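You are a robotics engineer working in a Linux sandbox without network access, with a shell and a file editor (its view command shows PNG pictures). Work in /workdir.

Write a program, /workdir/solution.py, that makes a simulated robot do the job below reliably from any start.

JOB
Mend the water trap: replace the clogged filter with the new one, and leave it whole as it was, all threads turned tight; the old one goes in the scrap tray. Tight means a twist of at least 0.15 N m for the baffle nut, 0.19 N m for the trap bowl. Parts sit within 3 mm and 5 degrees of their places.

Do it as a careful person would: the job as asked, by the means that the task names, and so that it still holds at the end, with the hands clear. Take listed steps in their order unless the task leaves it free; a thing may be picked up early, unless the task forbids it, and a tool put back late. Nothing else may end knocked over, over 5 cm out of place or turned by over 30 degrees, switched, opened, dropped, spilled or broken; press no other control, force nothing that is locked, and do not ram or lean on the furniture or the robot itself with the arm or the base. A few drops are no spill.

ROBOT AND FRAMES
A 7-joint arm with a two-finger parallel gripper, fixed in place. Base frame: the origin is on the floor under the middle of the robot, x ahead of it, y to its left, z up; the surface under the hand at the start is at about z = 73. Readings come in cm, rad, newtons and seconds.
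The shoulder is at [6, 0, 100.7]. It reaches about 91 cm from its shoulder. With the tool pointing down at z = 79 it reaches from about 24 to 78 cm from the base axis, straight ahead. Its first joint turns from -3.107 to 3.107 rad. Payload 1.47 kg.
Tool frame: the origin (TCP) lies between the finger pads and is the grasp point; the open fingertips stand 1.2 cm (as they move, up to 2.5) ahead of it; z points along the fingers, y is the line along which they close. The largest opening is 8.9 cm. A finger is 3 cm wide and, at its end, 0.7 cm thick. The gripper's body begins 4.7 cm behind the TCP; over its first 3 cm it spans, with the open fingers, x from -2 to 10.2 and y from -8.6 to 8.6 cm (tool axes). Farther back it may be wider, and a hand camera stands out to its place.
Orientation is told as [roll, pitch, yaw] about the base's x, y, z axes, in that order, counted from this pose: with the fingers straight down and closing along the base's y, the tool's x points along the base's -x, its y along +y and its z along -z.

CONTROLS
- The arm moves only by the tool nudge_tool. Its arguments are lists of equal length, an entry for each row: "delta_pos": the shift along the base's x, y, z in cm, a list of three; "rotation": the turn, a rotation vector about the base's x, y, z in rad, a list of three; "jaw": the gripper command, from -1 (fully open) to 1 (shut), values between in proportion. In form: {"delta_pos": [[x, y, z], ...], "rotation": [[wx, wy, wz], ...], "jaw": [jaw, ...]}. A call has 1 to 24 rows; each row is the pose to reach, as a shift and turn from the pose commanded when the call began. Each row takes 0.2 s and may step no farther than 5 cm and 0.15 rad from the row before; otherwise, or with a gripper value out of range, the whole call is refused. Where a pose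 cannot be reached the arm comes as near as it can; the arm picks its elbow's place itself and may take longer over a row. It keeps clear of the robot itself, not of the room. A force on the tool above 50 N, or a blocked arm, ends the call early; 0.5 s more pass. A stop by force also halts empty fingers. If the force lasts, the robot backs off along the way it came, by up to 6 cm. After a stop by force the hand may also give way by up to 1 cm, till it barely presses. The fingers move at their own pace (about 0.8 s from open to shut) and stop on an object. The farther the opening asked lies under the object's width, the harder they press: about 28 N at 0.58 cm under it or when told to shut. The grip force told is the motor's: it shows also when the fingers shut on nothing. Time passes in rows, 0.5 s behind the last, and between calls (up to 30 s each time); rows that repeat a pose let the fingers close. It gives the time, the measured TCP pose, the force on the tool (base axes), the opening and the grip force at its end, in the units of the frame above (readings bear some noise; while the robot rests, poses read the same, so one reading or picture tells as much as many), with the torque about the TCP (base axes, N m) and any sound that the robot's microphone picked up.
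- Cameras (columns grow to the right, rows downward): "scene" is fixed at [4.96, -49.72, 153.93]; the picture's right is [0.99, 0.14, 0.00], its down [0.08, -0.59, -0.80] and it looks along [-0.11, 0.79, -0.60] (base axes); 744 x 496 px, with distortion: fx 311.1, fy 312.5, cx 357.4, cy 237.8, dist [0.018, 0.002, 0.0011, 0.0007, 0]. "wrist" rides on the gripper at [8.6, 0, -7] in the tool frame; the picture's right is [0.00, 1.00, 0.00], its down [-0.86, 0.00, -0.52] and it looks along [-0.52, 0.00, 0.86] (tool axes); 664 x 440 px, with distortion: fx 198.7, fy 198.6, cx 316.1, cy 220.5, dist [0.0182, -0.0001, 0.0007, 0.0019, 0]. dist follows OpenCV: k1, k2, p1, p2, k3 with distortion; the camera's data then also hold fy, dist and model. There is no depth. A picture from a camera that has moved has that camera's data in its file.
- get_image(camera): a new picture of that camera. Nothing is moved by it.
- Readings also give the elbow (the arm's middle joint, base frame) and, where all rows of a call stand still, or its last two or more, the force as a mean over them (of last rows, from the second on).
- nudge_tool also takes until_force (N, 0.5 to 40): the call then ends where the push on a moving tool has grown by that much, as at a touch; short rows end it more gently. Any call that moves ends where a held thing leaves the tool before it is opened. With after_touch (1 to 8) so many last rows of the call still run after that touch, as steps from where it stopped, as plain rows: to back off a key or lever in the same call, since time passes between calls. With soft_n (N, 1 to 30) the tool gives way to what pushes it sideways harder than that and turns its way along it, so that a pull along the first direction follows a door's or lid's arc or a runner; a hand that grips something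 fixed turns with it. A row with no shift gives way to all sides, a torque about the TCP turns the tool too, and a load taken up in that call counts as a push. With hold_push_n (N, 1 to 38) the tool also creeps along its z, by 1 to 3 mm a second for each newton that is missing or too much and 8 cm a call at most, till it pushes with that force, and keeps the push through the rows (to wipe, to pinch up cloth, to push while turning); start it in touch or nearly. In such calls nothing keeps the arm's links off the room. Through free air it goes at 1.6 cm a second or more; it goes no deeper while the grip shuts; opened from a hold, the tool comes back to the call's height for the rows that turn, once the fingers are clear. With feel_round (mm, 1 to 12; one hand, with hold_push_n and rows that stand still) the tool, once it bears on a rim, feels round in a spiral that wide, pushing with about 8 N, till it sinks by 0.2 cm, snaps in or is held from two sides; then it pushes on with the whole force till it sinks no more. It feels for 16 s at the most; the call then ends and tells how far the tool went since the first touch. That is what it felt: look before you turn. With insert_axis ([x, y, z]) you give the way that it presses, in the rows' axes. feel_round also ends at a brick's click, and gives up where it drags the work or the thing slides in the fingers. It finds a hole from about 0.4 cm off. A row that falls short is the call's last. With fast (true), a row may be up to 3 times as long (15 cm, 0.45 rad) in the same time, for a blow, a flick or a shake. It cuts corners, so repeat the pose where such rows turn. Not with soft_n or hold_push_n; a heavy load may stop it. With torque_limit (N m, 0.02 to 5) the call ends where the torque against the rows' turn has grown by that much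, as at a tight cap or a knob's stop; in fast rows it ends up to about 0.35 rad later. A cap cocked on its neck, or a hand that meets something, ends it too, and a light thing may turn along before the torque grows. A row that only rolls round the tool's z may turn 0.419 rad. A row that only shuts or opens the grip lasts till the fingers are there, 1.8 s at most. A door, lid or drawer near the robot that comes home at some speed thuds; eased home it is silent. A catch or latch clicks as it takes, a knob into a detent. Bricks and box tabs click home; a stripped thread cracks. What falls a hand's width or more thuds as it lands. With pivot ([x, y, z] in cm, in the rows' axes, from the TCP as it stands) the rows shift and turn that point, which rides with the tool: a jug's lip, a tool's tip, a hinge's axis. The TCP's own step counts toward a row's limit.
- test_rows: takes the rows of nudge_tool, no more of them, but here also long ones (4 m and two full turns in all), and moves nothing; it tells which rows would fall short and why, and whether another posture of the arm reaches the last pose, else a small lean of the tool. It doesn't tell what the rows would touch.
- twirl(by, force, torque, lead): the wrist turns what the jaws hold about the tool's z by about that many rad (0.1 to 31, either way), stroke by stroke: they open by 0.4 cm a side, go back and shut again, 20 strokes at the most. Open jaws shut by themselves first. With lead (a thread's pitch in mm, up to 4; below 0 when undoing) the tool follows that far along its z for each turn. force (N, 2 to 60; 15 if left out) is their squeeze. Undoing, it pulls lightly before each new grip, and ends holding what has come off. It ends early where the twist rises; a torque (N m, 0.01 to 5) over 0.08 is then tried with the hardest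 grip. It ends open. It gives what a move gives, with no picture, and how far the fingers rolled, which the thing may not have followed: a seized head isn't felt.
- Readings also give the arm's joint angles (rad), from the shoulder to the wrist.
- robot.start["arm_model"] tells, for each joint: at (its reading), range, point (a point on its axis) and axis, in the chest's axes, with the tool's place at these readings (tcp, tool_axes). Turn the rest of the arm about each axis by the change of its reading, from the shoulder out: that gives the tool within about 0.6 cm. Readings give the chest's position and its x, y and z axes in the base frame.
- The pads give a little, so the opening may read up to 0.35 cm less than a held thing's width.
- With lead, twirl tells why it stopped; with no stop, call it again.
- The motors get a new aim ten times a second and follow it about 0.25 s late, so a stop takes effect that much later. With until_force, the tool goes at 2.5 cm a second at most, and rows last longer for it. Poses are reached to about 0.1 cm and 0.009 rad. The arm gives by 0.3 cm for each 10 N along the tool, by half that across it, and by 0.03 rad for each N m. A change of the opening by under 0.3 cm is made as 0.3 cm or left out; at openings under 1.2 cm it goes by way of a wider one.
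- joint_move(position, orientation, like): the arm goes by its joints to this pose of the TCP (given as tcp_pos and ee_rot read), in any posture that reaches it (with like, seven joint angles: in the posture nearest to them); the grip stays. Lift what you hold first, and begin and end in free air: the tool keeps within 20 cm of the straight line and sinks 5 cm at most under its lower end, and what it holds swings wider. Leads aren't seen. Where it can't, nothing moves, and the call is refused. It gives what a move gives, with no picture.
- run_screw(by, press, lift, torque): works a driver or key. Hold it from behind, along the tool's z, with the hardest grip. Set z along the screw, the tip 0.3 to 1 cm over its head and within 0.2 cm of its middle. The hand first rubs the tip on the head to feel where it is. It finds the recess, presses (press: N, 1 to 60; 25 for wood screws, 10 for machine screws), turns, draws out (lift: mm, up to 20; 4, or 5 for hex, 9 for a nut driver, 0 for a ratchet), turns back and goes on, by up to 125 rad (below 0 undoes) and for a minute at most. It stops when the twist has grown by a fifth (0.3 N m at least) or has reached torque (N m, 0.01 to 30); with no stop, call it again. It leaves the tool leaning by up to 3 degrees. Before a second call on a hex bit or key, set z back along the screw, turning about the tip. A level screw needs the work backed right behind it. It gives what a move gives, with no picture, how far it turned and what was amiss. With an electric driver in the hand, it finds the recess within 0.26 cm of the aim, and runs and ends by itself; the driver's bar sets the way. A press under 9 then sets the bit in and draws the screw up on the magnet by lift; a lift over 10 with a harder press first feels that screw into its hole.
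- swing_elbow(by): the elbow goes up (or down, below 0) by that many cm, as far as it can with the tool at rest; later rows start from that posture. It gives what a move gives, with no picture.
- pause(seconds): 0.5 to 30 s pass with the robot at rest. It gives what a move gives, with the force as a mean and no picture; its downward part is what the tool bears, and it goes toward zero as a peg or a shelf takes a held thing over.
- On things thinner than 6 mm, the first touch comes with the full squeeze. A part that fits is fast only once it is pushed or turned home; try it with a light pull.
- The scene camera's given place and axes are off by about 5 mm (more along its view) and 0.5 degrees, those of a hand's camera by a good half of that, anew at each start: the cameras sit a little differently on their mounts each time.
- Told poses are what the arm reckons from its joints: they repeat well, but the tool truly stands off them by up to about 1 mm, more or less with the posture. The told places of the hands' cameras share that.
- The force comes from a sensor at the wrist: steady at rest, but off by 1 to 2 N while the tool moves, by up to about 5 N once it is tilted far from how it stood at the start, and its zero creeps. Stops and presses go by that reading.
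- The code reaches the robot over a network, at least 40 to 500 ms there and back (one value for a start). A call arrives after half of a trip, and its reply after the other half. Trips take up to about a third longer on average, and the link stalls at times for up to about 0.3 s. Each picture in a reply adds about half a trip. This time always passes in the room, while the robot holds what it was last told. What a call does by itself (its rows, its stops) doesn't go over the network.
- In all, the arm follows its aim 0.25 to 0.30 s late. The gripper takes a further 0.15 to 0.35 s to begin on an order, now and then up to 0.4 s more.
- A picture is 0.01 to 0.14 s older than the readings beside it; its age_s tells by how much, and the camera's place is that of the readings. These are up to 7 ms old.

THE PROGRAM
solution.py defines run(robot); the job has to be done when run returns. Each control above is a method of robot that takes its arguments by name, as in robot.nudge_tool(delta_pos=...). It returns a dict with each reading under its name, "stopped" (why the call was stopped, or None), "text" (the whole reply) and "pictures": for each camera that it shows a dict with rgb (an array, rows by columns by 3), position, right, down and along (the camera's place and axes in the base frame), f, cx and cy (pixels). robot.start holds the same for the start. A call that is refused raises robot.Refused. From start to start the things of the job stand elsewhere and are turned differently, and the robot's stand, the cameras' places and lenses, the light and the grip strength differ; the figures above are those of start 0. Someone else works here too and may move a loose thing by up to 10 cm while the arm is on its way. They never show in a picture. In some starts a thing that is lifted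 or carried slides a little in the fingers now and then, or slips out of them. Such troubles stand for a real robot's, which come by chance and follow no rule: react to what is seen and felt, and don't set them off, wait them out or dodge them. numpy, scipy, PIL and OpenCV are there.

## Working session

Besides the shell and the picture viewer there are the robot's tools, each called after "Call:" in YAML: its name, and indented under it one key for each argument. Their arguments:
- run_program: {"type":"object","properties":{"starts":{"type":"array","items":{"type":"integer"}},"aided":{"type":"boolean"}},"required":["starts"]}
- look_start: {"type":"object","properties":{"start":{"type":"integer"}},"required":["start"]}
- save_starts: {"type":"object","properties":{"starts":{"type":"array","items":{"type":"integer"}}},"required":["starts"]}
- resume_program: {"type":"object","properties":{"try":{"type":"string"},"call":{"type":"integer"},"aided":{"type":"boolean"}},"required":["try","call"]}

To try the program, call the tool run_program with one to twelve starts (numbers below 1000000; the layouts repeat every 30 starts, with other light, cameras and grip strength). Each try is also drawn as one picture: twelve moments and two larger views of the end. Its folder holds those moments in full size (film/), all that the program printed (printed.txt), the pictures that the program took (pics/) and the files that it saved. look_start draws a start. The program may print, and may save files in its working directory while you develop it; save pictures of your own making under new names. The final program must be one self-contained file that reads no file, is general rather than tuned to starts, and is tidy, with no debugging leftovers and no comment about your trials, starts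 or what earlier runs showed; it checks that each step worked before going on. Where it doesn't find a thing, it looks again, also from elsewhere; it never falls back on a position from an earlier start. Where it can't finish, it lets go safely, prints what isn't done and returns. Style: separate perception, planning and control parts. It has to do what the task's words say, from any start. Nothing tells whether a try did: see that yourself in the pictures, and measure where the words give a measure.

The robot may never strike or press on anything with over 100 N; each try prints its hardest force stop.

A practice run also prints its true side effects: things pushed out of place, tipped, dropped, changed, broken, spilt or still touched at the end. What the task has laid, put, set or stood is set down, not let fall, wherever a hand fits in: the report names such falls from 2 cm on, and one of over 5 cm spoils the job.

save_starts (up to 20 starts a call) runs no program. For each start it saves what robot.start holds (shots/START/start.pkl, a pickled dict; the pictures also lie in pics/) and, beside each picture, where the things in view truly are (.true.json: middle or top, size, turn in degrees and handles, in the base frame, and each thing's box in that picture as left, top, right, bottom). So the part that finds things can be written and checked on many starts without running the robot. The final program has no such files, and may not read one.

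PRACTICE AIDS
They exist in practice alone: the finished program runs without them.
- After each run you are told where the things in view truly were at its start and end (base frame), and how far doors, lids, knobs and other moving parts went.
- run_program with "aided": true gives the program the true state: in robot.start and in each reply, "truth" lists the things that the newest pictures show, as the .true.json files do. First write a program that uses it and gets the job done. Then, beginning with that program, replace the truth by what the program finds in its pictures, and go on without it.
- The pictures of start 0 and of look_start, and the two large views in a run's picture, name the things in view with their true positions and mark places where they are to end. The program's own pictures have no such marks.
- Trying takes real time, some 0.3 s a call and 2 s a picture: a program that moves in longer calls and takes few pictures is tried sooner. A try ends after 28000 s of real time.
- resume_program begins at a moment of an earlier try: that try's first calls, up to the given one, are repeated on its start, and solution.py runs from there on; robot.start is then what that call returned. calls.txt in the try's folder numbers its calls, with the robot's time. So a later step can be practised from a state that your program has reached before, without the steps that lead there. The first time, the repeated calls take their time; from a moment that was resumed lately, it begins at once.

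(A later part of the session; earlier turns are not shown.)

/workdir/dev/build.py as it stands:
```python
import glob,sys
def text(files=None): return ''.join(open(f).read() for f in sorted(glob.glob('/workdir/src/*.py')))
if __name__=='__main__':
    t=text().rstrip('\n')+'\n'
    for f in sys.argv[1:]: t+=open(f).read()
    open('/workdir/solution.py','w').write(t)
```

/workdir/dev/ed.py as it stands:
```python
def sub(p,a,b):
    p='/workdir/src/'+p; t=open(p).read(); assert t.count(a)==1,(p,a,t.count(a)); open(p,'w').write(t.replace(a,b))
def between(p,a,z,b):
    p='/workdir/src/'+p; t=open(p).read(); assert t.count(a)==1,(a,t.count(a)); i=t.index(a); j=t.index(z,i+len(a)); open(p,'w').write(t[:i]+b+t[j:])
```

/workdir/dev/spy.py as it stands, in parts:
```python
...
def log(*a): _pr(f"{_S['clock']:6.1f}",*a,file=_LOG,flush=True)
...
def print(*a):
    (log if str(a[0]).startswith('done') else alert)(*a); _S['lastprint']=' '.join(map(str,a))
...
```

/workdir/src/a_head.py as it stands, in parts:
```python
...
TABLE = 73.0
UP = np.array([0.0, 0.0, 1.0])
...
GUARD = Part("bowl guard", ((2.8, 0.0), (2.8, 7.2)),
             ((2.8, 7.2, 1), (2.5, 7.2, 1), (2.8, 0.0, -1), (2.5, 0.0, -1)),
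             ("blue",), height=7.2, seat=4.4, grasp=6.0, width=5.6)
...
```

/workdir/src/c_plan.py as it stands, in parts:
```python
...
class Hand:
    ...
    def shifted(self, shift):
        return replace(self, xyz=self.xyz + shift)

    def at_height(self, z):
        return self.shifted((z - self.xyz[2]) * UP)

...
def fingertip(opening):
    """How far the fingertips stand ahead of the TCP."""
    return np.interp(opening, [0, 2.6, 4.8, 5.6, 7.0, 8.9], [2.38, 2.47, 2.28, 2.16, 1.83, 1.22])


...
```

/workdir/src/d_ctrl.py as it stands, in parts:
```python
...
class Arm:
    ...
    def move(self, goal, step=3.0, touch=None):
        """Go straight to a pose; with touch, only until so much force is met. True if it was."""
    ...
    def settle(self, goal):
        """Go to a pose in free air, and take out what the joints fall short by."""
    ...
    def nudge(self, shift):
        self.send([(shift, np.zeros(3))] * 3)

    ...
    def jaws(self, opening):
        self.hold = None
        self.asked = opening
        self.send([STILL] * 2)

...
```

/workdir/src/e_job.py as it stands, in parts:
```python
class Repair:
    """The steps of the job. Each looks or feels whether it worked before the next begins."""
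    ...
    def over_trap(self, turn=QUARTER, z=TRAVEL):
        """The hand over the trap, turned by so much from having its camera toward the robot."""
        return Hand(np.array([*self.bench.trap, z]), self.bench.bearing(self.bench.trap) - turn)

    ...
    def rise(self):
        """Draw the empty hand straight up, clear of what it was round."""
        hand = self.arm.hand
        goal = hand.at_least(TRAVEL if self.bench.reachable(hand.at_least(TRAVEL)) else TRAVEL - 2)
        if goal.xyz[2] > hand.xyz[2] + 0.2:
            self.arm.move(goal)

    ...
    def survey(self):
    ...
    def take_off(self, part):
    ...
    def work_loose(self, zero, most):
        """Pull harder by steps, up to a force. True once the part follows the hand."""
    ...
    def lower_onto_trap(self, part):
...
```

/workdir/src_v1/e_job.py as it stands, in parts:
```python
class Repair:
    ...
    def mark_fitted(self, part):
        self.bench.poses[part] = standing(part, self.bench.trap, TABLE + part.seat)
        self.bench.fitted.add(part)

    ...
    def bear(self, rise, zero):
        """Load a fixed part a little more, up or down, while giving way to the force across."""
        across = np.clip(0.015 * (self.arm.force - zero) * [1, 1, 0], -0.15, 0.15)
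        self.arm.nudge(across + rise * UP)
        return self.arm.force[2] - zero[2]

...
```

```bash
cd /workdir; grep -l -i snap runs/01[03]*/printed.txt; for f in $(grep -l -i snap runs/013*/printed.txt | head -3); do echo $f; cut -c1-170 $f | head -42; done; grep -l -i 'snap' dev/e*.py
```

```text
runs/010_start27/printed.txt
runs/013_start0/printed.txt
runs/013_start1/printed.txt
runs/013_start10/printed.txt
runs/013_start11/printed.txt
runs/013_start18/printed.txt
runs/013_start2/printed.txt
runs/013_start5/printed.txt
runs/013_start8/printed.txt
runs/013_start0/printed.txt
rim 20.4 [69.06, 25.02, 86.91] -1.2 F [0.  0.  0.4] M 0.01 5.08 0.1 stopped in row 7: the force on the tool changed by
guard 26.3 [68.98, 25.02, 83.43] -1.2 F [-0.08  0.06  0.04] M 0.0 5.52 27.8 
  in hand 27.4 bowl guard [ 0.02  0.02 -2.43] tilt 0 tcp [68.98 25.01 83.43] open 5.52 27.3
  pull 27.4 [68.98, 25.01, 83.43] -1.2 F [ 1.   0.4 -4.1] M -0.01 5.52 27.3 
  pull 28.4 [68.98, 25.01, 83.43] -1.2 F [ 6.6  3.4 -9.7] M -0.03 5.52 27.3 
  pull 29.4 [68.97, 25.01, 83.43] -1.2 F [ 11.8   5.2 -13.5] M -0.01 5.52 27.5 
  pull 30.4 [68.97, 25.01, 83.44] -1.2 F [ 16.4   6.9 -17.5] M -0.05 5.52 27.0 
  ! 31.4 None ['heard: pop']
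  pull 31.4 [68.83, 24.9, 84.84] -1.2 F [ 6.9  2.8 -2.1] M -0.04 5.52 27.7 
set bowl guard 41.8 [50.09, 34.66, 79.01] -1.19 F [ 0.  -0.2  0.1] M 0.01 5.52 27.2 stopped in row 9: the force on the tool changed by
grip trap bowl 55.7 [69.08, 24.98, 83.65] -2.58 F [0.48 0.4  0.05] M -0.01 4.8 27.5 
  MOVED 116.9 trap bowl [69.0, 25.0, 83.3] -> [68.9, 25.1, 83.7] 137.0 -87.0 0 tcp [68.97 25.01 84.49]
off after 8 116.9 [68.97, 25.01, 84.49] -0.22 F [ 0.03 -0.1  -0.29] M 0.0 4.63 27.7 
  in hand 118.5 trap bowl [-0.05  0.07 -0.75] tilt 0 tcp [68.93 25.02 91.45] open 4.63 28.3
  in hand 121.4 trap bowl [-0.04  0.03 -1.37] tilt 1 tcp [36.1  29.15 91.57] open 4.63 27.3
set trap bowl 125.0 [36.16, 29.17, 79.16] -1.19 F [ 0.  -0.3  0.7] M -0.01 4.63 27.5 stopped in row 7: the force on the tool changed by
grip baffle nut 142.3 [69.04, 24.99, 85.49] -2.75 F [ 0.18 -0.63  0.24] M 0.0 2.4 27.9 
  MOVED 247.2 baffle nut [69.0, 25.0, 83.8] -> [69.0, 25.0, 84.2] -135.0 0.0 0 tcp [68.99 25.01 86.28]
off after 14 247.2 [68.99, 25.01, 86.28] -0.39 F [ 0.03 -0.06 -0.24] M -0.01 2.4 27.3 
  in hand 248.4 baffle nut [ 0.03  0.03 -2.15] tilt 0 tcp [68.97 24.99 90.05] open 2.4 28.1
set baffle nut 255.7 [37.53, 44.83, 75.85] -0.39 F [-0.2 -0.1  0.7] M -0.02 2.4 27.7 stopped in row 9: the force on the tool changed by
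  in hand 269.3 clogged filter [ 0.05  0.03 -2.17] tilt 0 tcp [69.06 25.03 89.07] open 2.4 28.1
set clogged filter 277.1 [56.07, 20.8, 77.31] -0.23 F [-0.1  0.1  0.3] M -0.01 2.4 27.9 stopped in row 9: the force on the tool changed by
picked new filter 289.8 [59.39, 29.63, 76.97] -0.07 F [-0.06  0.03  0.  ] M 0.02 2.56 28.0 
  in hand 289.8 new filter [ 0.01 -0.03 -2.27] tilt 0 tcp [59.39 29.63 76.97] open 2.56 28.0
{'name': 'new filter', 'centre': [69.0, 25.0, 86.2], 'size': [2.6, 2.6, 3.4], 'yaw': 74.0, 'tilt': 1, 'foot_top_z': [84.5, 88.0]}
filter in 301.5 [69.03, 24.98, 83.17] -1.19 F [-0.1  0.   0.3] M 0.0 2.56 28.3 stopped in row 21: the force on the tool changed b
{'name': 'new filter', 'centre': [69.1, 25.0, 80.9], 'size': [2.6, 2.6, 3.4], 'yaw': 74.0, 'tilt': 0, 'foot_top_z': [79.2, 82.6]}
picked baffle nut 314.8 [37.5, 44.63, 75.83] -0.39 F [ 0.02  0.1  -0.03] M 0.0 2.4 28.3 
  in hand 314.8 baffle nut [ 0.02 -0.02 -2.03] tilt 0 tcp [37.5  44.63 75.83] open 2.4 28.3
{'name': 'baffle nut', 'centre': [69.0, 25.0, 85.4], 'size': [3.2, 3.2, 1.5], 'yaw': 0.0, 'tilt': 0, 'foot_top_z': [84.7, 86.2]}
nut on 327.4 [69.0, 24.96, 85.95] -0.4 F [ 0.3 -0.2  0.2] M -0.03 2.4 28.2 stopped in row 12: the force on the tool changed b
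engaged? 330.8 [69.03, 24.97, 85.91] -2.76 F [ 2.56 -2.08 -3.39] M 0.02 2.4 28.0 
stop 31.31 of 32.99 425.8 [69.0, 24.98, 85.48] -1.07 F [-0.7 -0.2  1.3] M -0.2 2.4 27.6 stopped in row 8: the torque grew by the amount as
     [0.19, 0.12, 0.06] 2.4
     [0.23, 0.17, 0.14] 2.4
     [0.19, 0.12, 0.18] 2.4
     [0.3, 0.25, 0.17] 2.4
     [0.45, 0.34, 0.24] 2.44
tight 31.505999999999993 {'name': 'baffle nut', 'centre': [69.0, 25.0, 83.3], 'size': [3.2, 3.2, 1.5], 'yaw': -3.0, 'tilt': 0, 'foot_top_z': [82.6, 84.1]}
picked trap bowl 454.8 [36.09, 29.17, 78.64] -0.22 F [0.07 0.22 0.06] M 0.0 4.72 27.7 
  in hand 454.8 trap bowl [ 0.01  0.03 -0.84] tilt 0 tcp [36.09 29.17 78.64] open 4.72 27.7
runs/013_start1/printed.txt
rim 29.6 [69.0, 25.05, 86.9] -1.19 F [-0.1 -0.2  0.9] M 0.01 5.08 0.0 stopped in row 9: the force on the tool changed by
guard 40.6 [69.0, 24.94, 83.39] -1.19 F [ 0.55 -0.11  0.26] M -0.01 5.51 26.9 
  in hand 42.3 bowl guard [-0.05  0.03 -2.39] tilt 0 tcp [69.   24.94 83.39] open 5.51 26.8
  pull 42.3 [69.0, 24.94, 83.39] -1.19 F [ 5.   2.1 -4.7] M -0.04 5.51 26.8 
  pull 43.5 [68.99, 24.94, 83.39] -1.19 F [ 8.9  3.  -8.1] M -0.01 5.51 27.2 
  pull 44.7 [68.99, 24.93, 83.39] -1.19 F [ 17.1   6.6 -14.8] M -0.04 5.51 27.4 
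  ! 46.0 None ['heard: pop']
  pull 46.0 [68.83, 24.87, 84.54] -1.19 F [5.1 2.8 0.2] M -0.02 5.51 27.0 
set bowl guard 58.4 [50.05, 34.68, 79.01] -1.19 F [ 0.1 -0.2  0.8] M 0.0 5.51 26.4 stopped in row 9: the force on the tool changed by
grip trap bowl 75.0 [68.92, 24.99, 83.44] -2.57 F [-1.38  0.06  0.27] M -0.02 4.81 27.3 
  MOVED 144.4 trap bowl [69.0, 25.0, 83.3] -> [69.0, 25.0, 83.7] 136.0 -89.0 0 tcp [68.97 25.02 84.54]
off after 8 144.4 [68.97, 25.02, 84.54] -0.22 F [ 0.16 -0.26 -0.53] M -0.01 4.67 27.1 
  in hand 146.2 trap bowl [ 0.02  0.03 -0.79] tilt 0 tcp [68.97 25.08 91.49] open 4.67 27.6
  in hand 149.7 trap bowl [ 0.03  0.01 -1.2 ] tilt 0 tcp [36.18 29.12 91.5 ] open 4.64 27.4
set trap bowl 154.3 [36.21, 29.19, 79.04] -1.19 F [-0.1 -0.5  0.8] M 0.0 4.64 27.5 stopped in row 8: the force on the tool changed by
grip baffle nut 175.4 [69.01, 25.05, 85.52] -2.75 F [-0.24  0.83  0.12] M 0.05 2.4 28.2 
  MOVED 293.3 baffle nut [69.0, 25.0, 83.8] -> [69.0, 24.9, 84.2] -135.0 0.0 0 tcp [69.01 24.91 86.32]
off after 14 293.3 [69.01, 24.91, 86.32] -0.39 F [ 0.26 -0.08 -0.26] M 0.01 2.4 28.1 
  in hand 294.7 baffle nut [-0.02 -0.03 -2.13] tilt 1 tcp [69.03 24.93 89.93] open 2.4 28.1
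set baffle nut 303.4 [37.44, 44.78, 75.85] -0.39 F [ 0.2 -0.2  0.6] M 0.01 2.4 28.1 stopped in row 9: the force on the tool changed by
  in hand 321.3 clogged filter [-0.08  0.03 -2.21] tilt 0 tcp [69.   24.92 89.01] open 2.4 27.3
set clogged filter 331.2 [51.25, 25.03, 77.34] -0.23 F [ 0.4 -0.3  0. ] M 0.01 2.4 27.4 stopped in row 9: the force on the tool changed by
picked new filter 347.8 [59.69, 20.51, 76.98] -0.07 F [ 0.37 -0.04 -0.21] M 0.0 2.59 28.0 
  in hand 347.8 new filter [-0.11 -0.01 -2.28] tilt 0 tcp [59.69 20.51 76.98] open 2.59 28.0
{'name': 'new filter', 'centre': [69.0, 25.1, 86.3], 'size': [2.6, 2.6, 3.4], 'yaw': -119.0, 'tilt': 1, 'foot_top_z': [84.5, 88.0]}
filter in 363.9 [69.02, 24.91, 83.17] -1.19 F [ 0.3 -0.1  0.1] M 0.0 2.59 27.9 stopped in row 20: the force on the tool changed b
{'name': 'new filter', 'centre': [69.0, 25.0, 80.9], 'size': [2.6, 2.6, 3.4], 'yaw': -119.0, 'tilt': 0, 'foot_top_z': [79.2, 82.6]}
picked baffle nut 380.4 [37.52, 44.83, 75.85] -0.4 F [0.32 0.04 0.95] M 0.0 2.4 27.6 
  in hand 380.4 baffle nut [-0.01 -0.04 -2.05] tilt 0 tcp [37.52 44.83 75.85] open 2.4 27.6
{'name': 'baffle nut', 'centre': [69.0, 25.0, 85.4], 'size': [3.2, 3.2, 1.5], 'yaw': 0.0, 'tilt': 0, 'foot_top_z': [84.6, 86.1]}
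nut on 395.5 [69.01, 25.03, 85.95] -0.39 F [0.8 0.1 0. ] M 0.0 2.4 28.0 stopped in row 12: the force on the tool changed b
engaged? 399.5 [68.97, 25.03, 85.91] -2.74 F [-0.82  1.44 -5.37] M -0.02 2.4 27.3 
stop 31.31 of 32.99 506.2 [69.01, 25.02, 85.46] -1.06 F [ 1.   1.5 -0.3] M -0.18 2.4 28.3 stopped in row 8: the torque grew by the amount as
     [0.17, 0.04, 0.09] 2.4
     [0.27, 0.11, 0.1] 2.4
     [0.25, 0.18, 0.09] 2.4
     [0.36, 0.3, 0.19] 2.4
tight 31.473999999999997 {'name': 'baffle nut', 'centre': [69.0, 25.0, 83.3], 'size': [3.2, 3.2, 1.5], 'yaw': 0.0, 'tilt': 0, 'foot_top_z': [82.6, 84.1]}
picked trap bowl 538.8 [36.22, 29.09, 78.56] -0.23 F [0.25 0.23 0.13] M 0.0 4.72 27.6 
  in hand 538.8 trap bowl [-0.02  0.01 -0.76] tilt 0 tcp [36.22 29.09 78.56] open 4.72 27.6
{'name': 'trap bowl', 'centre': [69.0, 25.0, 90.5], 'size': [4.8, 4.8, 9.6], 'yaw': -143.0, 'tilt': 0, 'foot_top_z': [85.7, 95.3]}
bowl on 554.2 [69.0, 25.03, 84.22] -0.22 F [0.  0.4 0.6] M 0.02 4.67 26.3 stopped in row 20: the force on the tool changed b
runs/013_start10/printed.txt
rim 21.9 [64.0, 29.99, 86.95] -1.09 F [-0.3  0.1  0.7] M 0.01 5.08 0.4 stopped in row 9: the force on the tool changed by
guard 28.7 [64.09, 30.0, 83.49] -1.09 F [2.8  1.25 0.13] M 0.02 5.59 27.9 
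  in hand 30.1 bowl guard [-0.04 -0.09 -2.49] tilt 0 tcp [64.09 30.   83.49] open 5.59 28.2
  pull 30.1 [64.09, 30.0, 83.49] -1.09 F [ 7.7  4.3 -3.5] M 0.0 5.59 28.2 
  pull 31.3 [64.08, 30.0, 83.49] -1.09 F [12.7  5.7 -8.5] M 0.0 5.59 27.2 
  pull 32.5 [64.08, 30.0, 83.5] -1.09 F [ 17.9   9.1 -13.2] M -0.01 5.59 27.7 
  ! 33.7 None ['heard: pop']
  pull 33.7 [63.94, 29.92, 84.69] -1.09 F [6.5 2.9 1. ] M -0.04 5.59 27.9 
set bowl guard 45.4 [44.23, 37.83, 79.13] -1.09 F [-0.5  0.   0.5] M 0.01 5.59 28.0 stopped in row 9: the force on the tool changed by
grip trap bowl 61.2 [64.0, 29.92, 83.57] -2.48 F [ 1.34 -0.36  0.17] M 0.03 4.76 27.8 
  MOVED 128.6 trap bowl [64.0, 30.0, 83.3] -> [63.7, 30.1, 83.7] 138.0 -84.0 3 tcp [63.99 30.06 84.52]
off after 8 128.6 [63.99, 30.06, 84.52] -0.12 F [ 1.7   0.09 -0.38] M -0.01 4.67 27.1 
  in hand 130.4 trap bowl [-0.24 -0.06 -0.85] tilt 3 tcp [63.95 30.03 91.55] open 4.67 26.4
set trap bowl 138.3 [30.92, 30.88, 78.78] -1.1 F [ 0.1 -0.1  0.3] M -0.01 4.67 26.9 stopped in row 9: the force on the tool changed by
grip baffle nut 157.2 [64.0, 29.97, 85.49] -2.75 F [ 0.03 -0.72  0.3 ] M 0.02 2.4 28.0 
  MOVED 270.9 baffle nut [64.0, 30.0, 83.8] -> [63.8, 30.0, 84.2] -138.0 -2.0 1 tcp [63.96 29.96 86.34]
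off after 14 270.9 [63.96, 29.96, 86.34] -0.39 F [-0.21  0.24 -0.09] M 0.01 2.45 27.6 
  in hand 272.2 baffle nut [-0.19 -0.07 -2.09] tilt 1 tcp [64.   30.01 89.99] open 2.45 27.3
set baffle nut 280.4 [30.72, 46.49, 75.88] -0.39 F [-0.1  0.   0.7] M 0.0 2.45 28.0 stopped in row 9: the force on the tool changed by
  in hand 297.6 clogged filter [ 0.04 -0.13 -2.21] tilt 0 tcp [63.89 30.   89.01] open 2.4 28.0
set clogged filter 307.1 [44.86, 28.37, 77.28] -0.13 F [-0.5  0.1  1.1] M 0.01 2.4 27.3 stopped in row 9: the force on the tool changed by
picked new filter 322.3 [54.32, 29.24, 76.97] 0.03 F [-0.17  0.47  0.23] M 0.01 2.48 27.4 
  in hand 322.3 new filter [-0.02 -0.04 -2.27] tilt 0 tcp [54.32 29.24 76.97] open 2.48 27.4
{'name': 'new filter', 'centre': [63.9, 30.0, 86.3], 'size': [2.6, 2.6, 3.4], 'yaw': -46.0, 'tilt': 0, 'foot_top_z': [84.5, 88.0]}
filter in 335.4 [64.16, 30.01, 83.15] -1.09 F [-0.1  0.4  0.6] M 0.01 2.48 28.0 stopped in row 20: the force on the tool changed b
{'name': 'new filter', 'centre': [64.1, 30.0, 80.9], 'size': [2.6, 2.6, 3.4], 'yaw': -46.0, 'tilt': 0, 'foot_top_z': [79.2, 82.6]}
picked baffle nut 351.0 [30.67, 46.5, 75.87] -0.4 F [-0.03  0.23  0.49] M 0.01 2.45 28.0 
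  in hand 351.0 baffle nut [-0.02 -0.12 -2.07] tilt 0 tcp [30.67 46.5  75.87] open 2.45 28.0
{'name': 'baffle nut', 'centre': [63.9, 30.0, 85.4], 'size': [3.2, 3.2, 1.5], 'yaw': -1.0, 'tilt': 0, 'foot_top_z': [84.7, 86.2]}
nut on 361.8 [64.08, 30.04, 85.99] -0.39 F [1.  0.3 0.7] M -0.02 2.4 28.3 stopped in row 12: the force on the tool changed b
engaged? 365.6 [64.14, 29.99, 85.94] -2.75 F [ 5.71  1.62 -5.  ] M 0.01 2.4 28.0 
stop 31.35 of 32.99 470.3 [64.06, 30.07, 85.47] -1.09 F [-1.   1.2 -0.1] M -0.22 2.4 27.9 stopped in row 8: the torque grew by the amount as
     [0.25, 0.08, 0.05] 2.4
     [0.33, 0.1, 0.21] 2.4
     [0.24, 0.1, 0.17] 2.4
     [0.29, 0.21, 0.04] 2.4
     [0.31, 0.11, 0.25] 2.45
     [0.51, 0.42, 0.1] 2.45
tight 31.589999999999996 {'name': 'baffle nut', 'centre': [64.0, 30.0, 83.3], 'size': [3.2, 3.2, 1.5], 'yaw': -5.0, 'tilt': 0, 'foot_top_z': [82.6, 84.1]}
picked trap bowl 507.7 [30.83, 30.65, 78.7] -0.12 F [-0.57  0.38  0.13] M 0.0 4.64 27.5 
  in hand 507.7 trap bowl [ 0.08 -0.04 -0.9 ] tilt 0 tcp [30.83 30.65 78.7 ] open 4.64 27.5
{'name': 'trap bowl', 'centre': [64.0, 30.0, 90.3], 'size': [4.8, 4.8, 9.6], 'yaw': -140.0, 'tilt': 0, 'foot_top_z': [85.5, 95.2]}
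dev/e10.py
```

```bash
cd /workdir; for s in 0 1 10 11 18 2 5 8; do echo == $s; sed -n '/picked bowl guard/,$p' runs/013_start$s/printed.txt | grep -v '^{' | sed 's/stopped in.*//' | cut -c1-110 | sed -n '3,14p'; done | head -80
```

```text
== 0
guard on 567.4 [69.02, 24.99, 83.61] -1.19 F [ 0.2 -0.1  0.9] M -0.01 5.52 27.4 
rim 574.8 [69.03, 25.06, 87.04] -1.19 F [0.  0.2 1.1] M 0.0 5.16 0.2 
  press 575.8 [69.06, 25.06, 87.02] -1.19 F [-0.4  0.1  4. ] M 0.0 5.16 0.5 
  press 576.8 [69.1, 25.04, 86.96] -1.19 F [-1.9 -0.8  7.7] M 0.0 5.21 2.0 
  press 577.8 [69.18, 25.05, 86.95] -1.19 F [-3.8 -1.2 10.5] M -0.01 5.28 3.0 
  press 578.8 [69.23, 25.07, 86.93] -1.19 F [-5.6 -2.5 14.6] M 0.0 5.33 5.4 
  press 580.0 [69.23, 25.04, 86.91] -1.19 F [-6.5 -2.2 17.9] M -0.01 5.35 6.1 
  press 581.5 [69.28, 25.09, 86.92] -1.2 F [-9.  -4.1 22.7] M 0.0 5.35 8.3 
  ! 582.4 None ['heard: snap']
  press 582.4 [69.3, 25.08, 86.76] -1.2 F [-12.4  -5.3  24.8] M 0.02 5.44 11.4 
DONE
== 1
guard on 669.4 [69.01, 25.06, 83.53] -1.19 F [ 0.4 -0.1  0.3] M 0.0 5.51 27.1 
rim 677.3 [69.03, 25.01, 87.01] -1.19 F [ 0.5 -0.2  1.1] M 0.0 5.16 0.4 
  press 678.5 [69.08, 25.04, 86.98] -1.19 F [-0.8 -0.8  3.9] M 0.0 5.21 1.0 
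  press 679.7 [69.11, 25.05, 86.95] -1.19 F [-2.3 -2.1  7.5] M 0.0 5.24 3.1 
  press 681.0 [69.18, 25.06, 86.93] -1.19 F [-4.4 -2.3 10.5] M -0.01 5.29 4.1 
  press 682.3 [69.22, 25.05, 86.91] -1.19 F [-5.2 -3.  14.3] M 0.0 5.32 5.3 
  press 683.5 [69.32, 25.04, 86.88] -1.19 F [-6.9 -3.8 18.6] M 0.01 5.4 7.4 
  ! 685.3 None ['heard: snap']
  press 685.3 [69.26, 25.02, 86.75] -1.19 F [-10.   -4.7  22. ] M -0.01 5.4 8.9 
DONE
== 10
guard on 630.0 [64.05, 30.04, 83.58] -1.1 F [-0.7  0.3  0.1] M 0.0 5.59 27.4 
rim 638.0 [63.99, 30.03, 87.03] -1.1 F [-0.8  0.3  0.3] M 0.01 5.12 0.1 
  press 639.2 [64.06, 30.08, 87.03] -1.1 F [-1.7  0.1  3.9] M 0.01 5.12 0.1 
  press 640.4 [64.12, 30.09, 87.01] -1.1 F [-2.9 -0.8  7.2] M 0.0 5.17 1.6 
  ! 642.8 None ['heard: snap']
  press 642.8 [64.17, 30.1, 86.97] -1.09 F [-1.4  0.2  8.9] M 0.01 4.85 0.0 
DONE
== 11
guard on 622.4 [64.01, 20.01, 83.66] -1.24 F [-1.   0.   0.8] M 0.01 5.45 27.0 
rim 630.2 [64.02, 20.04, 87.02] -1.24 F [0.  0.4 0.9] M 0.01 5.08 0.1 
  press 631.3 [64.07, 20.06, 87.0] -1.24 F [-1.2 -0.2  4.3] M 0.01 5.12 1.0 
  press 632.4 [64.11, 20.07, 86.96] -1.24 F [-3.1 -0.4  8.7] M 0.02 5.16 2.6 
  press 633.6 [64.17, 20.09, 86.95] -1.24 F [-5.  -1.2 11.8] M 0.02 5.24 4.6 
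  press 634.7 [64.24, 20.08, 86.91] -1.24 F [-6.8 -1.9 16.7] M 0.01 5.28 6.7 
  ! 636.4 None ['heard: snap']
  press 636.4 [64.25, 20.1, 86.79] -1.24 F [-10.   -2.5  20.1] M 0.0 5.36 8.5 
DONE
== 18
guard on 567.0 [68.99, 30.0, 83.54] -1.13 F [ 0.9 -0.2  0.8] M -0.01 5.55 27.4 
rim 574.2 [69.0, 30.04, 86.99] -1.13 F [ 0.7 -0.1  0.8] M 0.0 5.09 0.1 
  press 575.2 [69.03, 30.05, 86.98] -1.13 F [ 0.2 -0.2  3.8] M 0.0 5.13 0.9 
  press 576.3 [69.07, 30.08, 86.94] -1.13 F [-0.5 -0.6  7.2] M 0.01 5.17 2.7 
  press 577.3 [69.09, 30.09, 86.93] -1.13 F [-2.7 -2.  10.7] M 0.0 5.21 3.3 
  press 578.3 [69.11, 30.09, 86.93] -1.13 F [-3.8 -2.3 13.8] M -0.01 5.28 5.0 
  press 579.3 [69.14, 30.09, 86.91] -1.13 F [-5.  -2.7 17.3] M -0.01 5.32 5.5 
  press 580.3 [69.19, 30.13, 86.91] -1.13 F [-6.4 -3.5 20.8] M 0.0 5.36 7.5 
  press 581.8 [69.22, 30.15, 86.87] -1.13 F [-7.3 -3.9 24.4] M -0.01 5.4 8.7 
  press 582.8 [69.27, 30.18, 86.83] -1.13 F [-8.6 -5.3 27.1] M -0.01 5.47 10.2 
  press 583.9 [69.29, 30.19, 86.81] -1.13 F [-9.8 -5.9 30.5] M -0.01 5.51 12.0 
  ! 584.9 None ['heard: snap']
== 2
guard on 667.6 [64.01, 25.08, 83.6] -1.16 F [ 0.2 -0.1  0.5] M -0.01 5.55 27.8 
rim 675.6 [64.01, 25.02, 86.98] -1.16 F [ 0.1 -0.1  0.6] M -0.01 5.07 0.3 
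  press 676.8 [64.05, 25.03, 86.97] -1.16 F [-1.3 -0.6  4.4] M -0.01 5.11 1.7 
  press 678.0 [64.11, 25.07, 86.93] -1.16 F [-3.3 -1.4  9. ] M -0.01 5.22 3.3 
  press 679.9 [64.09, 25.04, 87.02] -1.16 F [-7.7 -3.5 13.5] M 0.04 4.85 6.0 
  press 681.2 [64.14, 25.06, 86.99] -1.16 F [-10.4  -4.7  18.2] M 0.05 4.92 8.2 
  press 682.4 [64.16, 25.08, 86.95] -1.16 F [-12.5  -5.7  22.6] M 0.06 5.0 10.2 
  press 683.6 [64.2, 25.1, 86.91] -1.16 F [-15.   -6.5  26.1] M 0.08 5.11 13.0 
  ! 685.5 None ['heard: snap']
  press 685.5 [64.41, 25.21, 86.73] -1.16 F [-10.4  -4.4  26.2] M -0.04 5.48 10.7 
DONE
== 5
  ! 593.9 None ['stops so far: 1, the hardest at 52 N']
  ! 596.0 None ['stops so far: 1, the hardest at 52 N']
  ! 598.2 None ['stops so far: 1, the hardest at 52 N']
  ! 603.1 
guard on 603.1 [68.98, 25.02, 83.59] -1.19 F [0.2 0.2 0.3] M 0.0 5.51 28.1 
  ! 604.7 None ['stops so far: 1, the hardest at 52 N']
  ! 606.0 None ['stops so far: 1, the hardest at 52 N']
  ! 607.6 None ['stops so far: 1, the hardest at 52 N']
  ! 610.8 
rim 610.8 [69.03, 24.97, 86.97] -1.19 F [-0.2  0.2  1. ] M -0.01 5.15 0.7 
  ! 611.9 None ['stops so far: 1, the hardest at 52 N']
  press 611.9 [69.1, 25.01, 86.95] -1.19 F [-1.6 -0.6  4.3] M -0.01 5.18 1.3 
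== 8
```

```bash
cd /workdir; ls -d runs/0{0,1}* | cut -c6- | tr '\n' ' '; echo; grep -n -i -B14 -A3 snap runs/010_start27/printed.txt | cut -c1-150 | head -50; grep -l 'guard' dev/e*.py; grep -n -i -B3 -A14 'guard on' dev/e[5-9].py | head -60
```

```text
002_start1 004_start27 005_start27 006_start27 007_start27 008_start27 009_start27 010_start27 011_start27 012_start27 013_start0 013_start1 013_start10 013_start11 013_start18 013_start2 013_start4 013_start5 013_start8 013_start9 014_start30 014_start36 014_start37 014_start42 014_start49 014_start55 015_start36 016_start36 017_start36 018_start30 018_start33 018_start36 018_start37 018_start42 018_start43 018_start49 018_start59 019_start37 
1-touch 931.7 [64.03, 15.02, 86.94] -1.534 F [-0.5, 0.1, 0.5] M [-0.03, -0.06, 0.02] 4.99 0.3 stopped in row 8: the force on the tool changed by as mu
2-push 932.8 [64.08, 15.03, 86.92] -1.534 F [-1.3, -0.15, 4.04] M [-0.03, 0.03, 0.02] 5.04 1.4  
3-push 934.0 [64.11, 15.04, 86.92] -1.532 F [-1.87, -0.08, 7.91] M [-0.02, 0.1, 0.01] 5.07 1.7  
4-push 935.2 [64.16, 15.05, 86.9] -1.532 F [-3.69, -0.57, 12.22] M [-0.03, 0.24, 0.01] 5.12 3.0  
5-push 937.0 [64.09, 15.05, 86.95] -1.532 F [-6.74, -1.25, 16.88] M [-0.09, 0.37, 0.01] 4.81 5.3  
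6-push 938.3 [64.11, 15.06, 86.93] -1.532 F [-8.51, -1.95, 21.56] M [-0.09, 0.49, 0.02] 4.84 6.9  
7-push 939.5 [64.14, 15.06, 86.9] -1.532 F [-10.11, -2.42, 25.92] M [-0.12, 0.65, 0.03] 4.89 8.6  
8:push 940.6 [64.12, 15.05, 86.79] -1.531 F [-11.94, -3.12, 29.1] M [-0.12, 0.77, 0.05] 4.97 10.5  ['heard: snap']
9-push 941.8 [64.14, 15.05, 86.78] -1.531 F [-12.9, -3.27, 32.41] M [-0.15, 0.88, 0.05] 4.99 11.1  
10-push 943.0 [64.16, 15.05, 86.77] -1.53 F [-14.32, -3.77, 36.6] M [-0.17, 1.05, 0.06] 5.04 11.9  
11-     T new filter [64.0, 15.1, 80.9] 46.0 0
--
33-     T clogged filter [46.7, 10.6, 75.1] -90.0 0
34-     T scrap tray [46.7, 10.6, 74.1] 88.0 0
35-touch 968.4 [63.96, 14.94, 83.7] -1.534 F [0.6, 0.3, -0.9] M [-0.03, -0.1, 0.02] 5.59 27.9 stopped in row 15: the force on the tool changed by as m
36-touch 975.6 [64.0, 15.01, 86.93] -1.534 F [-0.1, 0.0, 0.6] M [-0.01, -0.02, 0.01] 4.99 0.0 stopped in row 10: the force on the tool changed by as m
37-push 976.8 [64.02, 15.02, 86.92] -1.534 F [-0.52, -0.12, 2.68] M [-0.01, 0.06, 0.02] 5.04 0.9  
38-push 978.0 [64.02, 15.02, 86.91] -1.534 F [-0.45, 0.09, 5.07] M [-0.01, 0.07, 0.01] 5.04 0.8  
39-push 979.2 [64.04, 15.02, 86.9] -1.534 F [-1.44, -0.16, 7.87] M [-0.05, 0.14, 0.0] 5.07 1.8  
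40-push 980.3 [64.08, 15.01, 86.91] -1.534 F [-2.88, -0.54, 10.71] M [-0.02, 0.24, 0.01] 5.12 2.2  
41-push 982.1 [64.06, 15.09, 86.95] -1.534 F [-4.2, -1.32, 13.89] M [-0.06, 0.28, 0.01] 4.76 6.0  
42-push 983.3 [64.07, 15.09, 86.95] -1.534 F [-6.81, -1.55, 17.16] M [-0.09, 0.32, 0.02] 4.76 6.0  
43-push 984.5 [64.09, 15.09, 86.93] -1.534 F [-8.04, -1.91, 19.95] M [-0.1, 0.45, 0.02] 4.81 6.7  
44-push 985.6 [64.11, 15.1, 86.92] -1.534 F [-9.37, -2.27, 22.93] M [-0.12, 0.54, 0.02] 4.84 7.9  
45-push 986.8 [64.11, 15.1, 86.91] -1.534 F [-9.07, -1.86, 25.25] M [-0.1, 0.61, 0.01] 4.84 8.6  
46-push 988.0 [64.13, 15.1, 86.88] -1.532 F [-10.08, -2.15, 27.91] M [-0.14, 0.68, 0.02] 4.89 9.7  
47:push 989.1 [64.12, 15.05, 86.82] -1.532 F [-10.51, -2.59, 28.97] M [-0.13, 0.8, 0.03] 4.89 9.2  ['heard: snap']
48-push 990.3 [64.13, 15.05, 86.81] -1.532 F [-11.61, -3.53, 32.68] M [-0.16, 0.93, 0.06] 4.91 10.5  
49-push 991.5 [64.15, 15.05, 86.8] -1.532 F [-12.11, -2.94, 34.2] M [-0.13, 0.99, 0.03] 4.97 11.4  
50-push 992.7 [64.15, 15.05, 86.8] -1.532 F [-12.42, -4.01, 36.95] M [-0.19, 1.08, 0.06] 4.97 11.8  
dev/e2.py
dev/e6.py
```

```bash
cd /workdir; for r in 007 008 009; do echo == $r; tail -32 runs/${r}_start27/printed.txt | grep -v '^ *T ' | cut -c1-150 | tail -22; done
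```

```text
== 007
 | clock: 450.8; tcp_pos: [64.0, 14.97, 90.04]; ee_rot: [0.0, -0.002, 0.272]; ft_force: [-0.3, 0.1, -0.1]; moment: [-0.02, -0.06, 0.01]; opening: 2.55
 | clock: 455.4; tcp_pos: [50.07, 28.99, 78.1]; ee_rot: [0.003, -0.003, -1.564]; ft_force: [-0.3, 0.1, 0.1]; moment: [-0.01, -0.07, 0.02]; opening: 2.
set | clock: 458.3; tcp_pos: [50.0, 29.02, 76.5]; ee_rot: [0.007, -0.004, -1.564]; ft_force: [-0.3, 0.1, 0.1]; moment: [0.0, -0.07, 0.01]; opening: 2.
filter | clock: 468.0; tcp_pos: [64.0, 15.01, 82.84]; ee_rot: [-0.002, 0.0, -1.564]; ft_force: [-0.4, 0.3, 0.2]; mean force: [-0.36, 0.19, 0.15]; mome
lift | clock: 469.1; tcp_pos: [63.99, 14.98, 83.11]; ee_rot: [-0.002, 0.0, -1.564]; ft_force: [-0.3, 0.1, -0.4]; mean force: [-0.38, 0.09, -0.52]; mom
lift | clock: 470.3; tcp_pos: [63.99, 14.95, 83.4]; ee_rot: [-0.002, 0.0, -1.564]; ft_force: [-0.2, -0.1, -0.8]; mean force: [-0.1, 0.04, -0.56]; mome
lift | clock: 471.5; tcp_pos: [63.98, 14.98, 83.65]; ee_rot: [-0.002, 0.0, -1.564]; ft_force: [0.0, 0.2, -0.7]; mean force: [-0.07, 0.07, -0.66]; mome
lift | clock: 472.7; tcp_pos: [63.98, 14.96, 84.0]; ee_rot: [0.0, 0.0, -1.564]; ft_force: [-0.5, -0.1, -0.7]; mean force: [-0.36, -0.05, -0.5]; moment
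 | clock: 474.5; tcp_pos: [63.97, 14.98, 89.01]; ee_rot: [-0.002, 0.002, -1.564]; ft_force: [-0.2, 0.0, -0.6]; moment: [0.0, -0.06, 0.01]; opening: 2.
tray | clock: 482.1; tcp_pos: [46.75, 10.58, 77.08]; ee_rot: [0.0, 0.0, -1.566]; ft_force: [-0.4, 0.3, 0.6]; moment: [-0.01, -0.04, 0.01]; opening: 2.
== 008
twirl {'by': 6.283, 'force': 20, 'lead': 1.0, 'torque': 0.22} ['clock: 630.6', 'tcp_pos: [64.11, 15.02, 85.93]', 'ee_rot: [0.01, 0.0, -3.089]', 'ft_fo
twirl {'by': 6.283, 'force': 20, 'lead': 1.0, 'torque': 0.22} ['clock: 655.8', 'tcp_pos: [64.1, 15.02, 85.91]', 'ee_rot: [0.005, 0.004, -3.1]', 'ft_fo
twirl {'by': 6.283, 'force': 20, 'lead': 1.0, 'torque': 0.22} ['clock: 698.0', 'tcp_pos: [64.07, 14.97, 85.7]', 'ee_rot: [0.004, 0.005, 1.225]', 'ft_f
twist | clock: 703.2; tcp_pos: [63.94, 15.01, 85.56]; ee_rot: [0.002, 0.0, 0.028]; ft_force: [-1.4, 0.3, 2.5]; mean force: [-1.28, -0.1, 1.94]; moment
twist | clock: 704.4; tcp_pos: [63.93, 15.02, 85.56]; ee_rot: [0.002, 0.0, -0.003]; ft_force: [-1.1, 0.0, 2.3]; mean force: [-0.94, 0.03, 2.3]; moment
twist | clock: 705.5; tcp_pos: [63.93, 15.02, 85.55]; ee_rot: [0.002, 0.002, -0.03]; ft_force: [-0.7, 0.4, 2.6]; mean force: [-0.73, 0.18, 2.66]; mome
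twist | clock: 706.7; tcp_pos: [63.94, 15.02, 85.55]; ee_rot: [0.003, 0.002, -0.061]; ft_force: [0.0, 0.3, 0.4]; mean force: [-0.49, 0.78, 1.55]; mome
twist | clock: 707.9; tcp_pos: [63.96, 15.02, 85.55]; ee_rot: [0.005, 0.002, -0.094]; ft_force: [0.0, 0.7, 0.0]; mean force: [-0.64, 0.88, 0.87]; mome
== 009
guard 906.5 [58.0, 27.71, 79.41] -1.569 F [-0.13, 0.04, -0.09] M [-0.03, -0.04, 0.02] 5.59 27.3 None []
 | clock: 914.8; tcp_pos: [63.99, 15.07, 87.02]; ee_rot: [0.0, 0.002, -1.569]; ft_force: [-0.5, 0.2, -0.7]; moment: [-0.03, -0.09, 0.02]; opening: 5.5
 | clock: 918.3; tcp_pos: [64.0, 15.09, 83.99]; ee_rot: [0.0, 0.002, -1.569]; ft_force: [0.1, 0.4, 0.4]; moment: [0.01, -0.09, 0.02]; opening: 5.59; g
push 919.6 [64.08, 15.08, 83.97] -1.569 F [-0.95, 0.05, 4.25] M [0.08, -0.05, 0.01] 5.59 27.6 None []
push 920.8 [64.11, 15.04, 83.95] -1.569 F [-2.38, -0.58, 8.34] M [0.06, 0.1, 0.01] 5.59 27.7 None []
push 921.9 [64.12, 15.05, 83.94] -1.569 F [-3.56, -1.36, 11.6] M [0.02, 0.2, 0.02] 5.59 27.5 None []
push 923.1 [64.13, 15.04, 83.89] -1.569 F [-5.88, -2.02, 15.79] M [-0.01, 0.16, 0.01] 5.59 28.0 None []
push 924.3 [64.16, 15.07, 83.85] -1.569 F [-8.07, -2.49, 19.94] M [-0.07, 0.24, 0.02] 5.59 28.3 None []
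push 925.5 [64.18, 15.08, 83.68] -1.569 F [-7.84, -1.91, 21.16] M [-0.07, 0.27, 0.01] 5.59 27.4 None []
push 926.6 [64.13, 15.11, 83.06] -1.569 F [-6.06, -1.33, 17.37] M [-0.06, 0.11, 0.01] 5.59 27.8 None []
push 927.8 [64.15, 15.13, 83.0] -1.569 F [-8.06, -1.26, 20.54] M [-0.04, 0.2, 0.01] 5.59 28.1 None []
push 929.0 [64.15, 15.12, 82.86] -1.569 F [-9.68, -1.64, 22.82] M [-0.07, 0.26, 0.01] 5.59 28.0 None []
push 930.1 [64.16, 15.12, 82.85] -1.569 F [-12.97, -2.48, 28.2] M [-0.09, 0.32, 0.01] 5.59 27.8 None []
push 931.3 [64.16, 15.13, 82.84] -1.569 F [-15.94, -3.23, 32.96] M [-0.08, 0.34, 0.01] 5.59 28.2 None []
```

```bash
cd /workdir; python3 - <<'E'
import sys; sys.path.insert(0,'/workdir/dev')
from ed import *
between('e_job.py','    def work_loose(self, zero, most):','    # ---- putting it together','''    def work_loose(self, zero, most):
        """Pull harder by steps, up to a force. True once the part follows the hand."""
        arm = self.arm
        start = arm.hand
        for step in range(1, 9):
            pull = arm.bear(0.25, zero)
            if arm.hand.xyz[2] > start.xyz[2] + 0.4:
                arm.move(start.at_height(arm.hand.xyz[2]))
                return True
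            if pull > most:
                break
        arm.nudge(-0.25 * step * UP)
        return False

''')
E
cat > dev/e10.py <<'E'

SNAP=5.0
def press(self,op,turn,give):
    arm=self.arm
    arm.jaws(op)
    rim = self.over_trap(turn, TABLE + GUARD.seat + GUARD.height + fingertip(arm.opening))
    arm.settle(rim.shifted(1.5 * UP)); zero = arm.force; arm.heard = ""
    arm.move(rim.shifted(-0.6 * UP), step=0.15, touch=2)
    for _ in range(16):
        slid=arm.hand.xyz[2] < rim.xyz[2] - 0.8
        if "snap" in arm.heard or slid or arm.force[2]-zero[2]>40: break
        arm.bear(-0.3,zero) if give else arm.nudge(-0.3*UP)
    log('ENDSNAP')
    if slid: arm.jaws(7.2)
    arm.move(arm.hand.at_height(rim.xyz[2] + 2.5)); self.rise()
def _exp(robot):
    r=Repair(robot); r.find=lambda *a:None; r.survey()
    C=[(o,t,g) for o in (5.0,5.15,5.3) for t in (0.35,1.57) for g in (0,1)]
    np.random.default_rng(int(robot.start['pictures']['scene']['rgb'].sum())).shuffle(C)
    for c in C:
        try:
            r.take_off(GUARD); r.lower_onto_trap(GUARD); r.bench.mark_fitted(GUARD); r.arm.jaws(7.2); r.rise()
            log('OPEN','_'.join(map(str,c))); press(r,*c)
        except Trouble as t: print('trouble',t); r.arm.jaws(7.2); r.rise(); r.bench.mark_fitted(GUARD)
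_run=_exp
def alert(*a): log('##',*a)
E
python3 dev/build.py dev/spy.py dev/e10.py
```

```text
(no output)
```

Call:
run_program:
  starts: [117,107,115,73,66,114,103,69]
  aided: true

```text
start 117: the program ran to its end; ended at 837 s after 425 calls; force stops 0; side effects: none; picture: runs/024_start117/film.png
truly, at the start (base frame, cm): new filter middle [54.5, 18.1, 74.7], turned -36.0 degrees; baffle nut middle [64.0, 15.0, 83.3], turned -90.0 degrees; trap bowl middle [64.0, 15.0, 82.8], turned -90.0 degrees; bowl guard middle [64.0, 15.0, 81.0], turned -90.0 degrees; scrap tray top [46.7, 10.6, 73.4], turned 88.0 degrees; scrap tray middle [46.7, 10.6, 74.1], turned 88.0 degrees
truly, at the end (base frame, cm): new filter middle [54.5, 18.1, 74.7], turned -36.0 degrees; baffle nut middle [64.0, 15.0, 83.3], turned -90.0 degrees; trap bowl middle [64.0, 15.0, 82.8], turned -90.0 degrees; bowl guard middle [64.0, 15.0, 81.0], turned -148.0 degrees; scrap tray top [46.7, 10.6, 73.4], turned 88.0 degrees; scrap tray middle [46.7, 10.6, 74.1], turned 88.0 degrees; water trap leaflet middle [77.9, -15.7, 86.3], turned -80.0 degrees
END trouble the bowl guard does not come off 836.4 calls 425 cpu 7

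start 107: the program ran to its end; ended at 858 s after 446 calls; force stops 0; side effects: none; picture: runs/024_start107/film.png
truly, at the start (base frame, cm): new filter middle [55.0, 30.5, 74.7], turned 176.0 degrees; baffle nut middle [64.0, 30.0, 83.3], turned -90.0 degrees; trap bowl middle [64.0, 30.0, 82.8], turned -90.0 degrees; bowl guard middle [64.0, 30.0, 81.0], turned -90.0 degrees; clogged filter middle [64.0, 30.0, 80.9], turned -90.0 degrees; scrap tray top [45.2, 32.9, 73.4], turned -31.0 degrees
truly, at the end (base frame, cm): new filter middle [55.0, 30.5, 74.7], turned 176.0 degrees; baffle nut middle [64.0, 30.0, 83.3], turned -90.0 degrees; trap bowl middle [64.0, 30.0, 82.8], turned -87.0 degrees; bowl guard middle [64.0, 30.0, 81.0], turned -91.0 degrees; clogged filter middle [64.0, 30.0, 80.9], turned -90.0 degrees; scrap tray top [45.2, 32.9, 73.4], turned -31.0 degrees; scrap tray middle [45.2, 32.9, 74.1], turned -31.0 degrees; water trap leaflet middle [81.1, 8.3, 86.3], turned -97.0 degrees
END  857.9 calls 446 cpu 7

start 115: the program ran to its end; ended at 867 s after 443 calls; force stops 0; side effects: none; picture: runs/024_start115/film.png
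truly, at the start (base frame, cm): new filter middle [71.6, 15.5, 74.7], turned 60.0 degrees; baffle nut middle [64.0, 20.0, 83.3], turned -90.0 degrees; trap bowl middle [64.0, 20.0, 82.8], turned -90.0 degrees; bowl guard middle [64.0, 20.0, 81.0], turned -90.0 degrees; clogged filter middle [64.0, 20.0, 80.9], turned -90.0 degrees; scrap tray top [47.1, 22.0, 73.4], turned -73.0 degrees
truly, at the end (base frame, cm): new filter middle [71.6, 15.5, 74.7], turned 60.0 degrees; baffle nut middle [64.0, 20.0, 83.3], turned -90.0 degrees; trap bowl middle [64.0, 20.0, 82.8], turned -86.0 degrees; bowl guard middle [64.0, 20.0, 81.1], turned -91.0 degrees; scrap tray top [47.1, 22.0, 73.4], turned -73.0 degrees; scrap tray middle [47.1, 22.0, 74.1], turned -73.0 degrees; water trap leaflet middle [85.8, 8.5, 86.3], turned -93.0 degrees
END trouble the bowl guard does not come off 867.2 calls 443 cpu 7

start 73: the program ran to its end; ended at 741 s after 433 calls; force stops 0; side effects: none; picture: runs/024_start73/film.png
truly, at the start (base frame, cm): new filter middle [80.2, 4.2, 74.7], turned -10.0 degrees; baffle nut middle [69.0, 5.0, 83.3], turned -90.0 degrees; trap bowl middle [69.0, 5.0, 82.8], turned -90.0 degrees; bowl guard middle [69.0, 5.0, 81.0], turned -90.0 degrees; scrap tray top [51.2, 5.0, 73.4], turned -90.0 degrees; scrap tray middle [51.2, 5.0, 74.1], turned -90.0 degrees
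truly, at the end (base frame, cm): new filter middle [80.2, 4.2, 74.7], turned -10.0 degrees; baffle nut middle [69.0, 5.0, 83.3], turned -90.0 degrees; trap bowl middle [69.0, 5.0, 82.8], turned -90.0 degrees; bowl guard middle [69.0, 5.0, 81.0], turned -91.0 degrees; clogged filter middle [69.0, 5.0, 80.9], turned -90.0 degrees; scrap tray top [51.2, 5.0, 73.4], turned -90.0 degrees; scrap tray middle [51.2, 5.0, 74.1], turned -90.0 degrees; water trap leaflet middle [82.2, -23.0, 86.3], turned -108.0 degrees
END trouble the bowl guard does not come off 740.7 calls 433 cpu 9

start 66: the program ran to its end; ended at 856 s after 462 calls; force stops 0; side effects: none; picture: runs/024_start66/film.png
truly, at the start (base frame, cm): new filter middle [77.9, 9.5, 74.7], turned -60.0 degrees; baffle nut middle [69.0, 5.0, 83.3], turned -90.0 degrees; trap bowl middle [69.0, 5.0, 82.8], turned -90.0 degrees; bowl guard middle [69.0, 5.0, 81.0], turned -90.0 degrees; clogged filter middle [69.0, 5.0, 80.9], turned -90.0 degrees; scrap tray top [58.2, 6.9, 73.4], turned 95.0 degrees
truly, at the end (base frame, cm): new filter middle [77.9, 9.5, 74.7], turned -60.0 degrees; baffle nut middle [69.0, 5.0, 83.3], turned -90.0 degrees; trap bowl middle [69.0, 5.0, 82.8], turned -90.0 degrees; bowl guard middle [69.0, 5.0, 81.1], turned -91.0 degrees; clogged filter middle [69.0, 5.0, 80.9], turned -90.0 degrees; scrap tray top [58.2, 6.9, 73.4], turned 95.0 degrees; scrap tray middle [58.2, 6.9, 74.1], turned 95.0 degrees; water trap leaflet middle [87.1, -21.3, 86.3], turned -97.0 degrees
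END  856.3 calls 462 cpu 6

start 114: the program ran to its end; ended at 537 s after 353 calls; force stops 0; side effects: none; picture: runs/024_start114/film.png
truly, at the start (base frame, cm): new filter middle [58.6, 25.4, 74.7], turned -84.0 degrees; baffle nut middle [69.0, 30.0, 83.3], turned -90.0 degrees; trap bowl middle [69.0, 30.0, 82.8], turned -90.0 degrees; bowl guard middle [69.0, 30.0, 81.0], turned -90.0 degrees; clogged filter middle [69.0, 30.0, 80.9], turned -90.0 degrees; scrap tray top [49.6, 28.5, 73.4], turned -161.0 degrees
truly, at the end (base frame, cm): new filter middle [58.6, 25.4, 74.7], turned -84.0 degrees; baffle nut middle [69.0, 30.0, 83.3], turned -90.0 degrees; trap bowl middle [69.0, 30.0, 82.8], turned -90.0 degrees; bowl guard middle [69.0, 30.0, 81.0], turned -90.0 degrees; scrap tray top [49.6, 28.5, 73.4], turned -161.0 degrees; scrap tray middle [49.6, 28.5, 74.1], turned -161.0 degrees; water trap leaflet middle [81.5, -0.2, 86.3], turned -102.0 degrees
END trouble the bowl guard does not come off 537.0 calls 353 cpu 6

start 103: the program ran to its end; ended at 866 s after 455 calls; force stops 0; side effects: none; picture: runs/024_start103/film.png
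truly, at the start (base frame, cm): new filter middle [80.2, 4.2, 74.7], turned -10.0 degrees; baffle nut middle [69.0, 5.0, 83.3], turned -90.0 degrees; trap bowl middle [69.0, 5.0, 82.8], turned -90.0 degrees; bowl guard middle [69.0, 5.0, 81.0], turned -90.0 degrees; scrap tray top [51.2, 5.0, 73.4], turned -90.0 degrees
truly, at the end (base frame, cm): new filter middle [80.2, 4.2, 74.7], turned -10.0 degrees; baffle nut middle [69.0, 5.0, 83.3], turned -90.0 degrees; trap bowl middle [69.0, 5.0, 82.8], turned -89.0 degrees; bowl guard middle [69.0, 5.0, 81.0], turned -90.0 degrees; scrap tray top [51.2, 5.0, 73.4], turned -90.0 degrees; scrap tray middle [51.2, 5.0, 74.1], turned -90.0 degrees; water trap leaflet middle [82.2, -23.0, 86.3], turned -108.0 degrees
END  865.4 calls 455 cpu 7

start 69: the program ran to its end; ended at 783 s after 452 calls; force stops 0; side effects: none; picture: runs/024_start69/film.png
truly, at the start (base frame, cm): new filter middle [54.6, 33.4, 74.7], turned -152.0 degrees; baffle nut middle [64.0, 30.0, 83.3], turned -90.0 degrees; trap bowl middle [64.0, 30.0, 82.8], turned -90.0 degrees; bowl guard middle [64.0, 30.0, 81.0], turned -90.0 degrees; scrap tray top [46.2, 30.0, 73.4], turned -90.0 degrees; scrap tray middle [46.2, 30.0, 74.1], turned -90.0 degrees; water trap leaflet middle [83.1, 22.2, 86.3], turned -95.0 degrees
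truly, at the end (base frame, cm): new filter middle [54.6, 33.4, 74.7], turned -152.0 degrees; baffle nut middle [64.0, 30.0, 83.3], turned -90.0 degrees; trap bowl middle [64.0, 30.0, 82.8], turned -87.0 degrees; bowl guard middle [64.0, 30.0, 81.1], turned -147.0 degrees; scrap tray top [46.2, 30.0, 73.4], turned -90.0 degrees; water trap leaflet middle [83.1, 22.2, 86.3], turned -95.0 degrees; scrap tray middle [46.2, 30.0, 74.1], turned -90.0 degrees
END  783.0 calls 452 cpu 6
```

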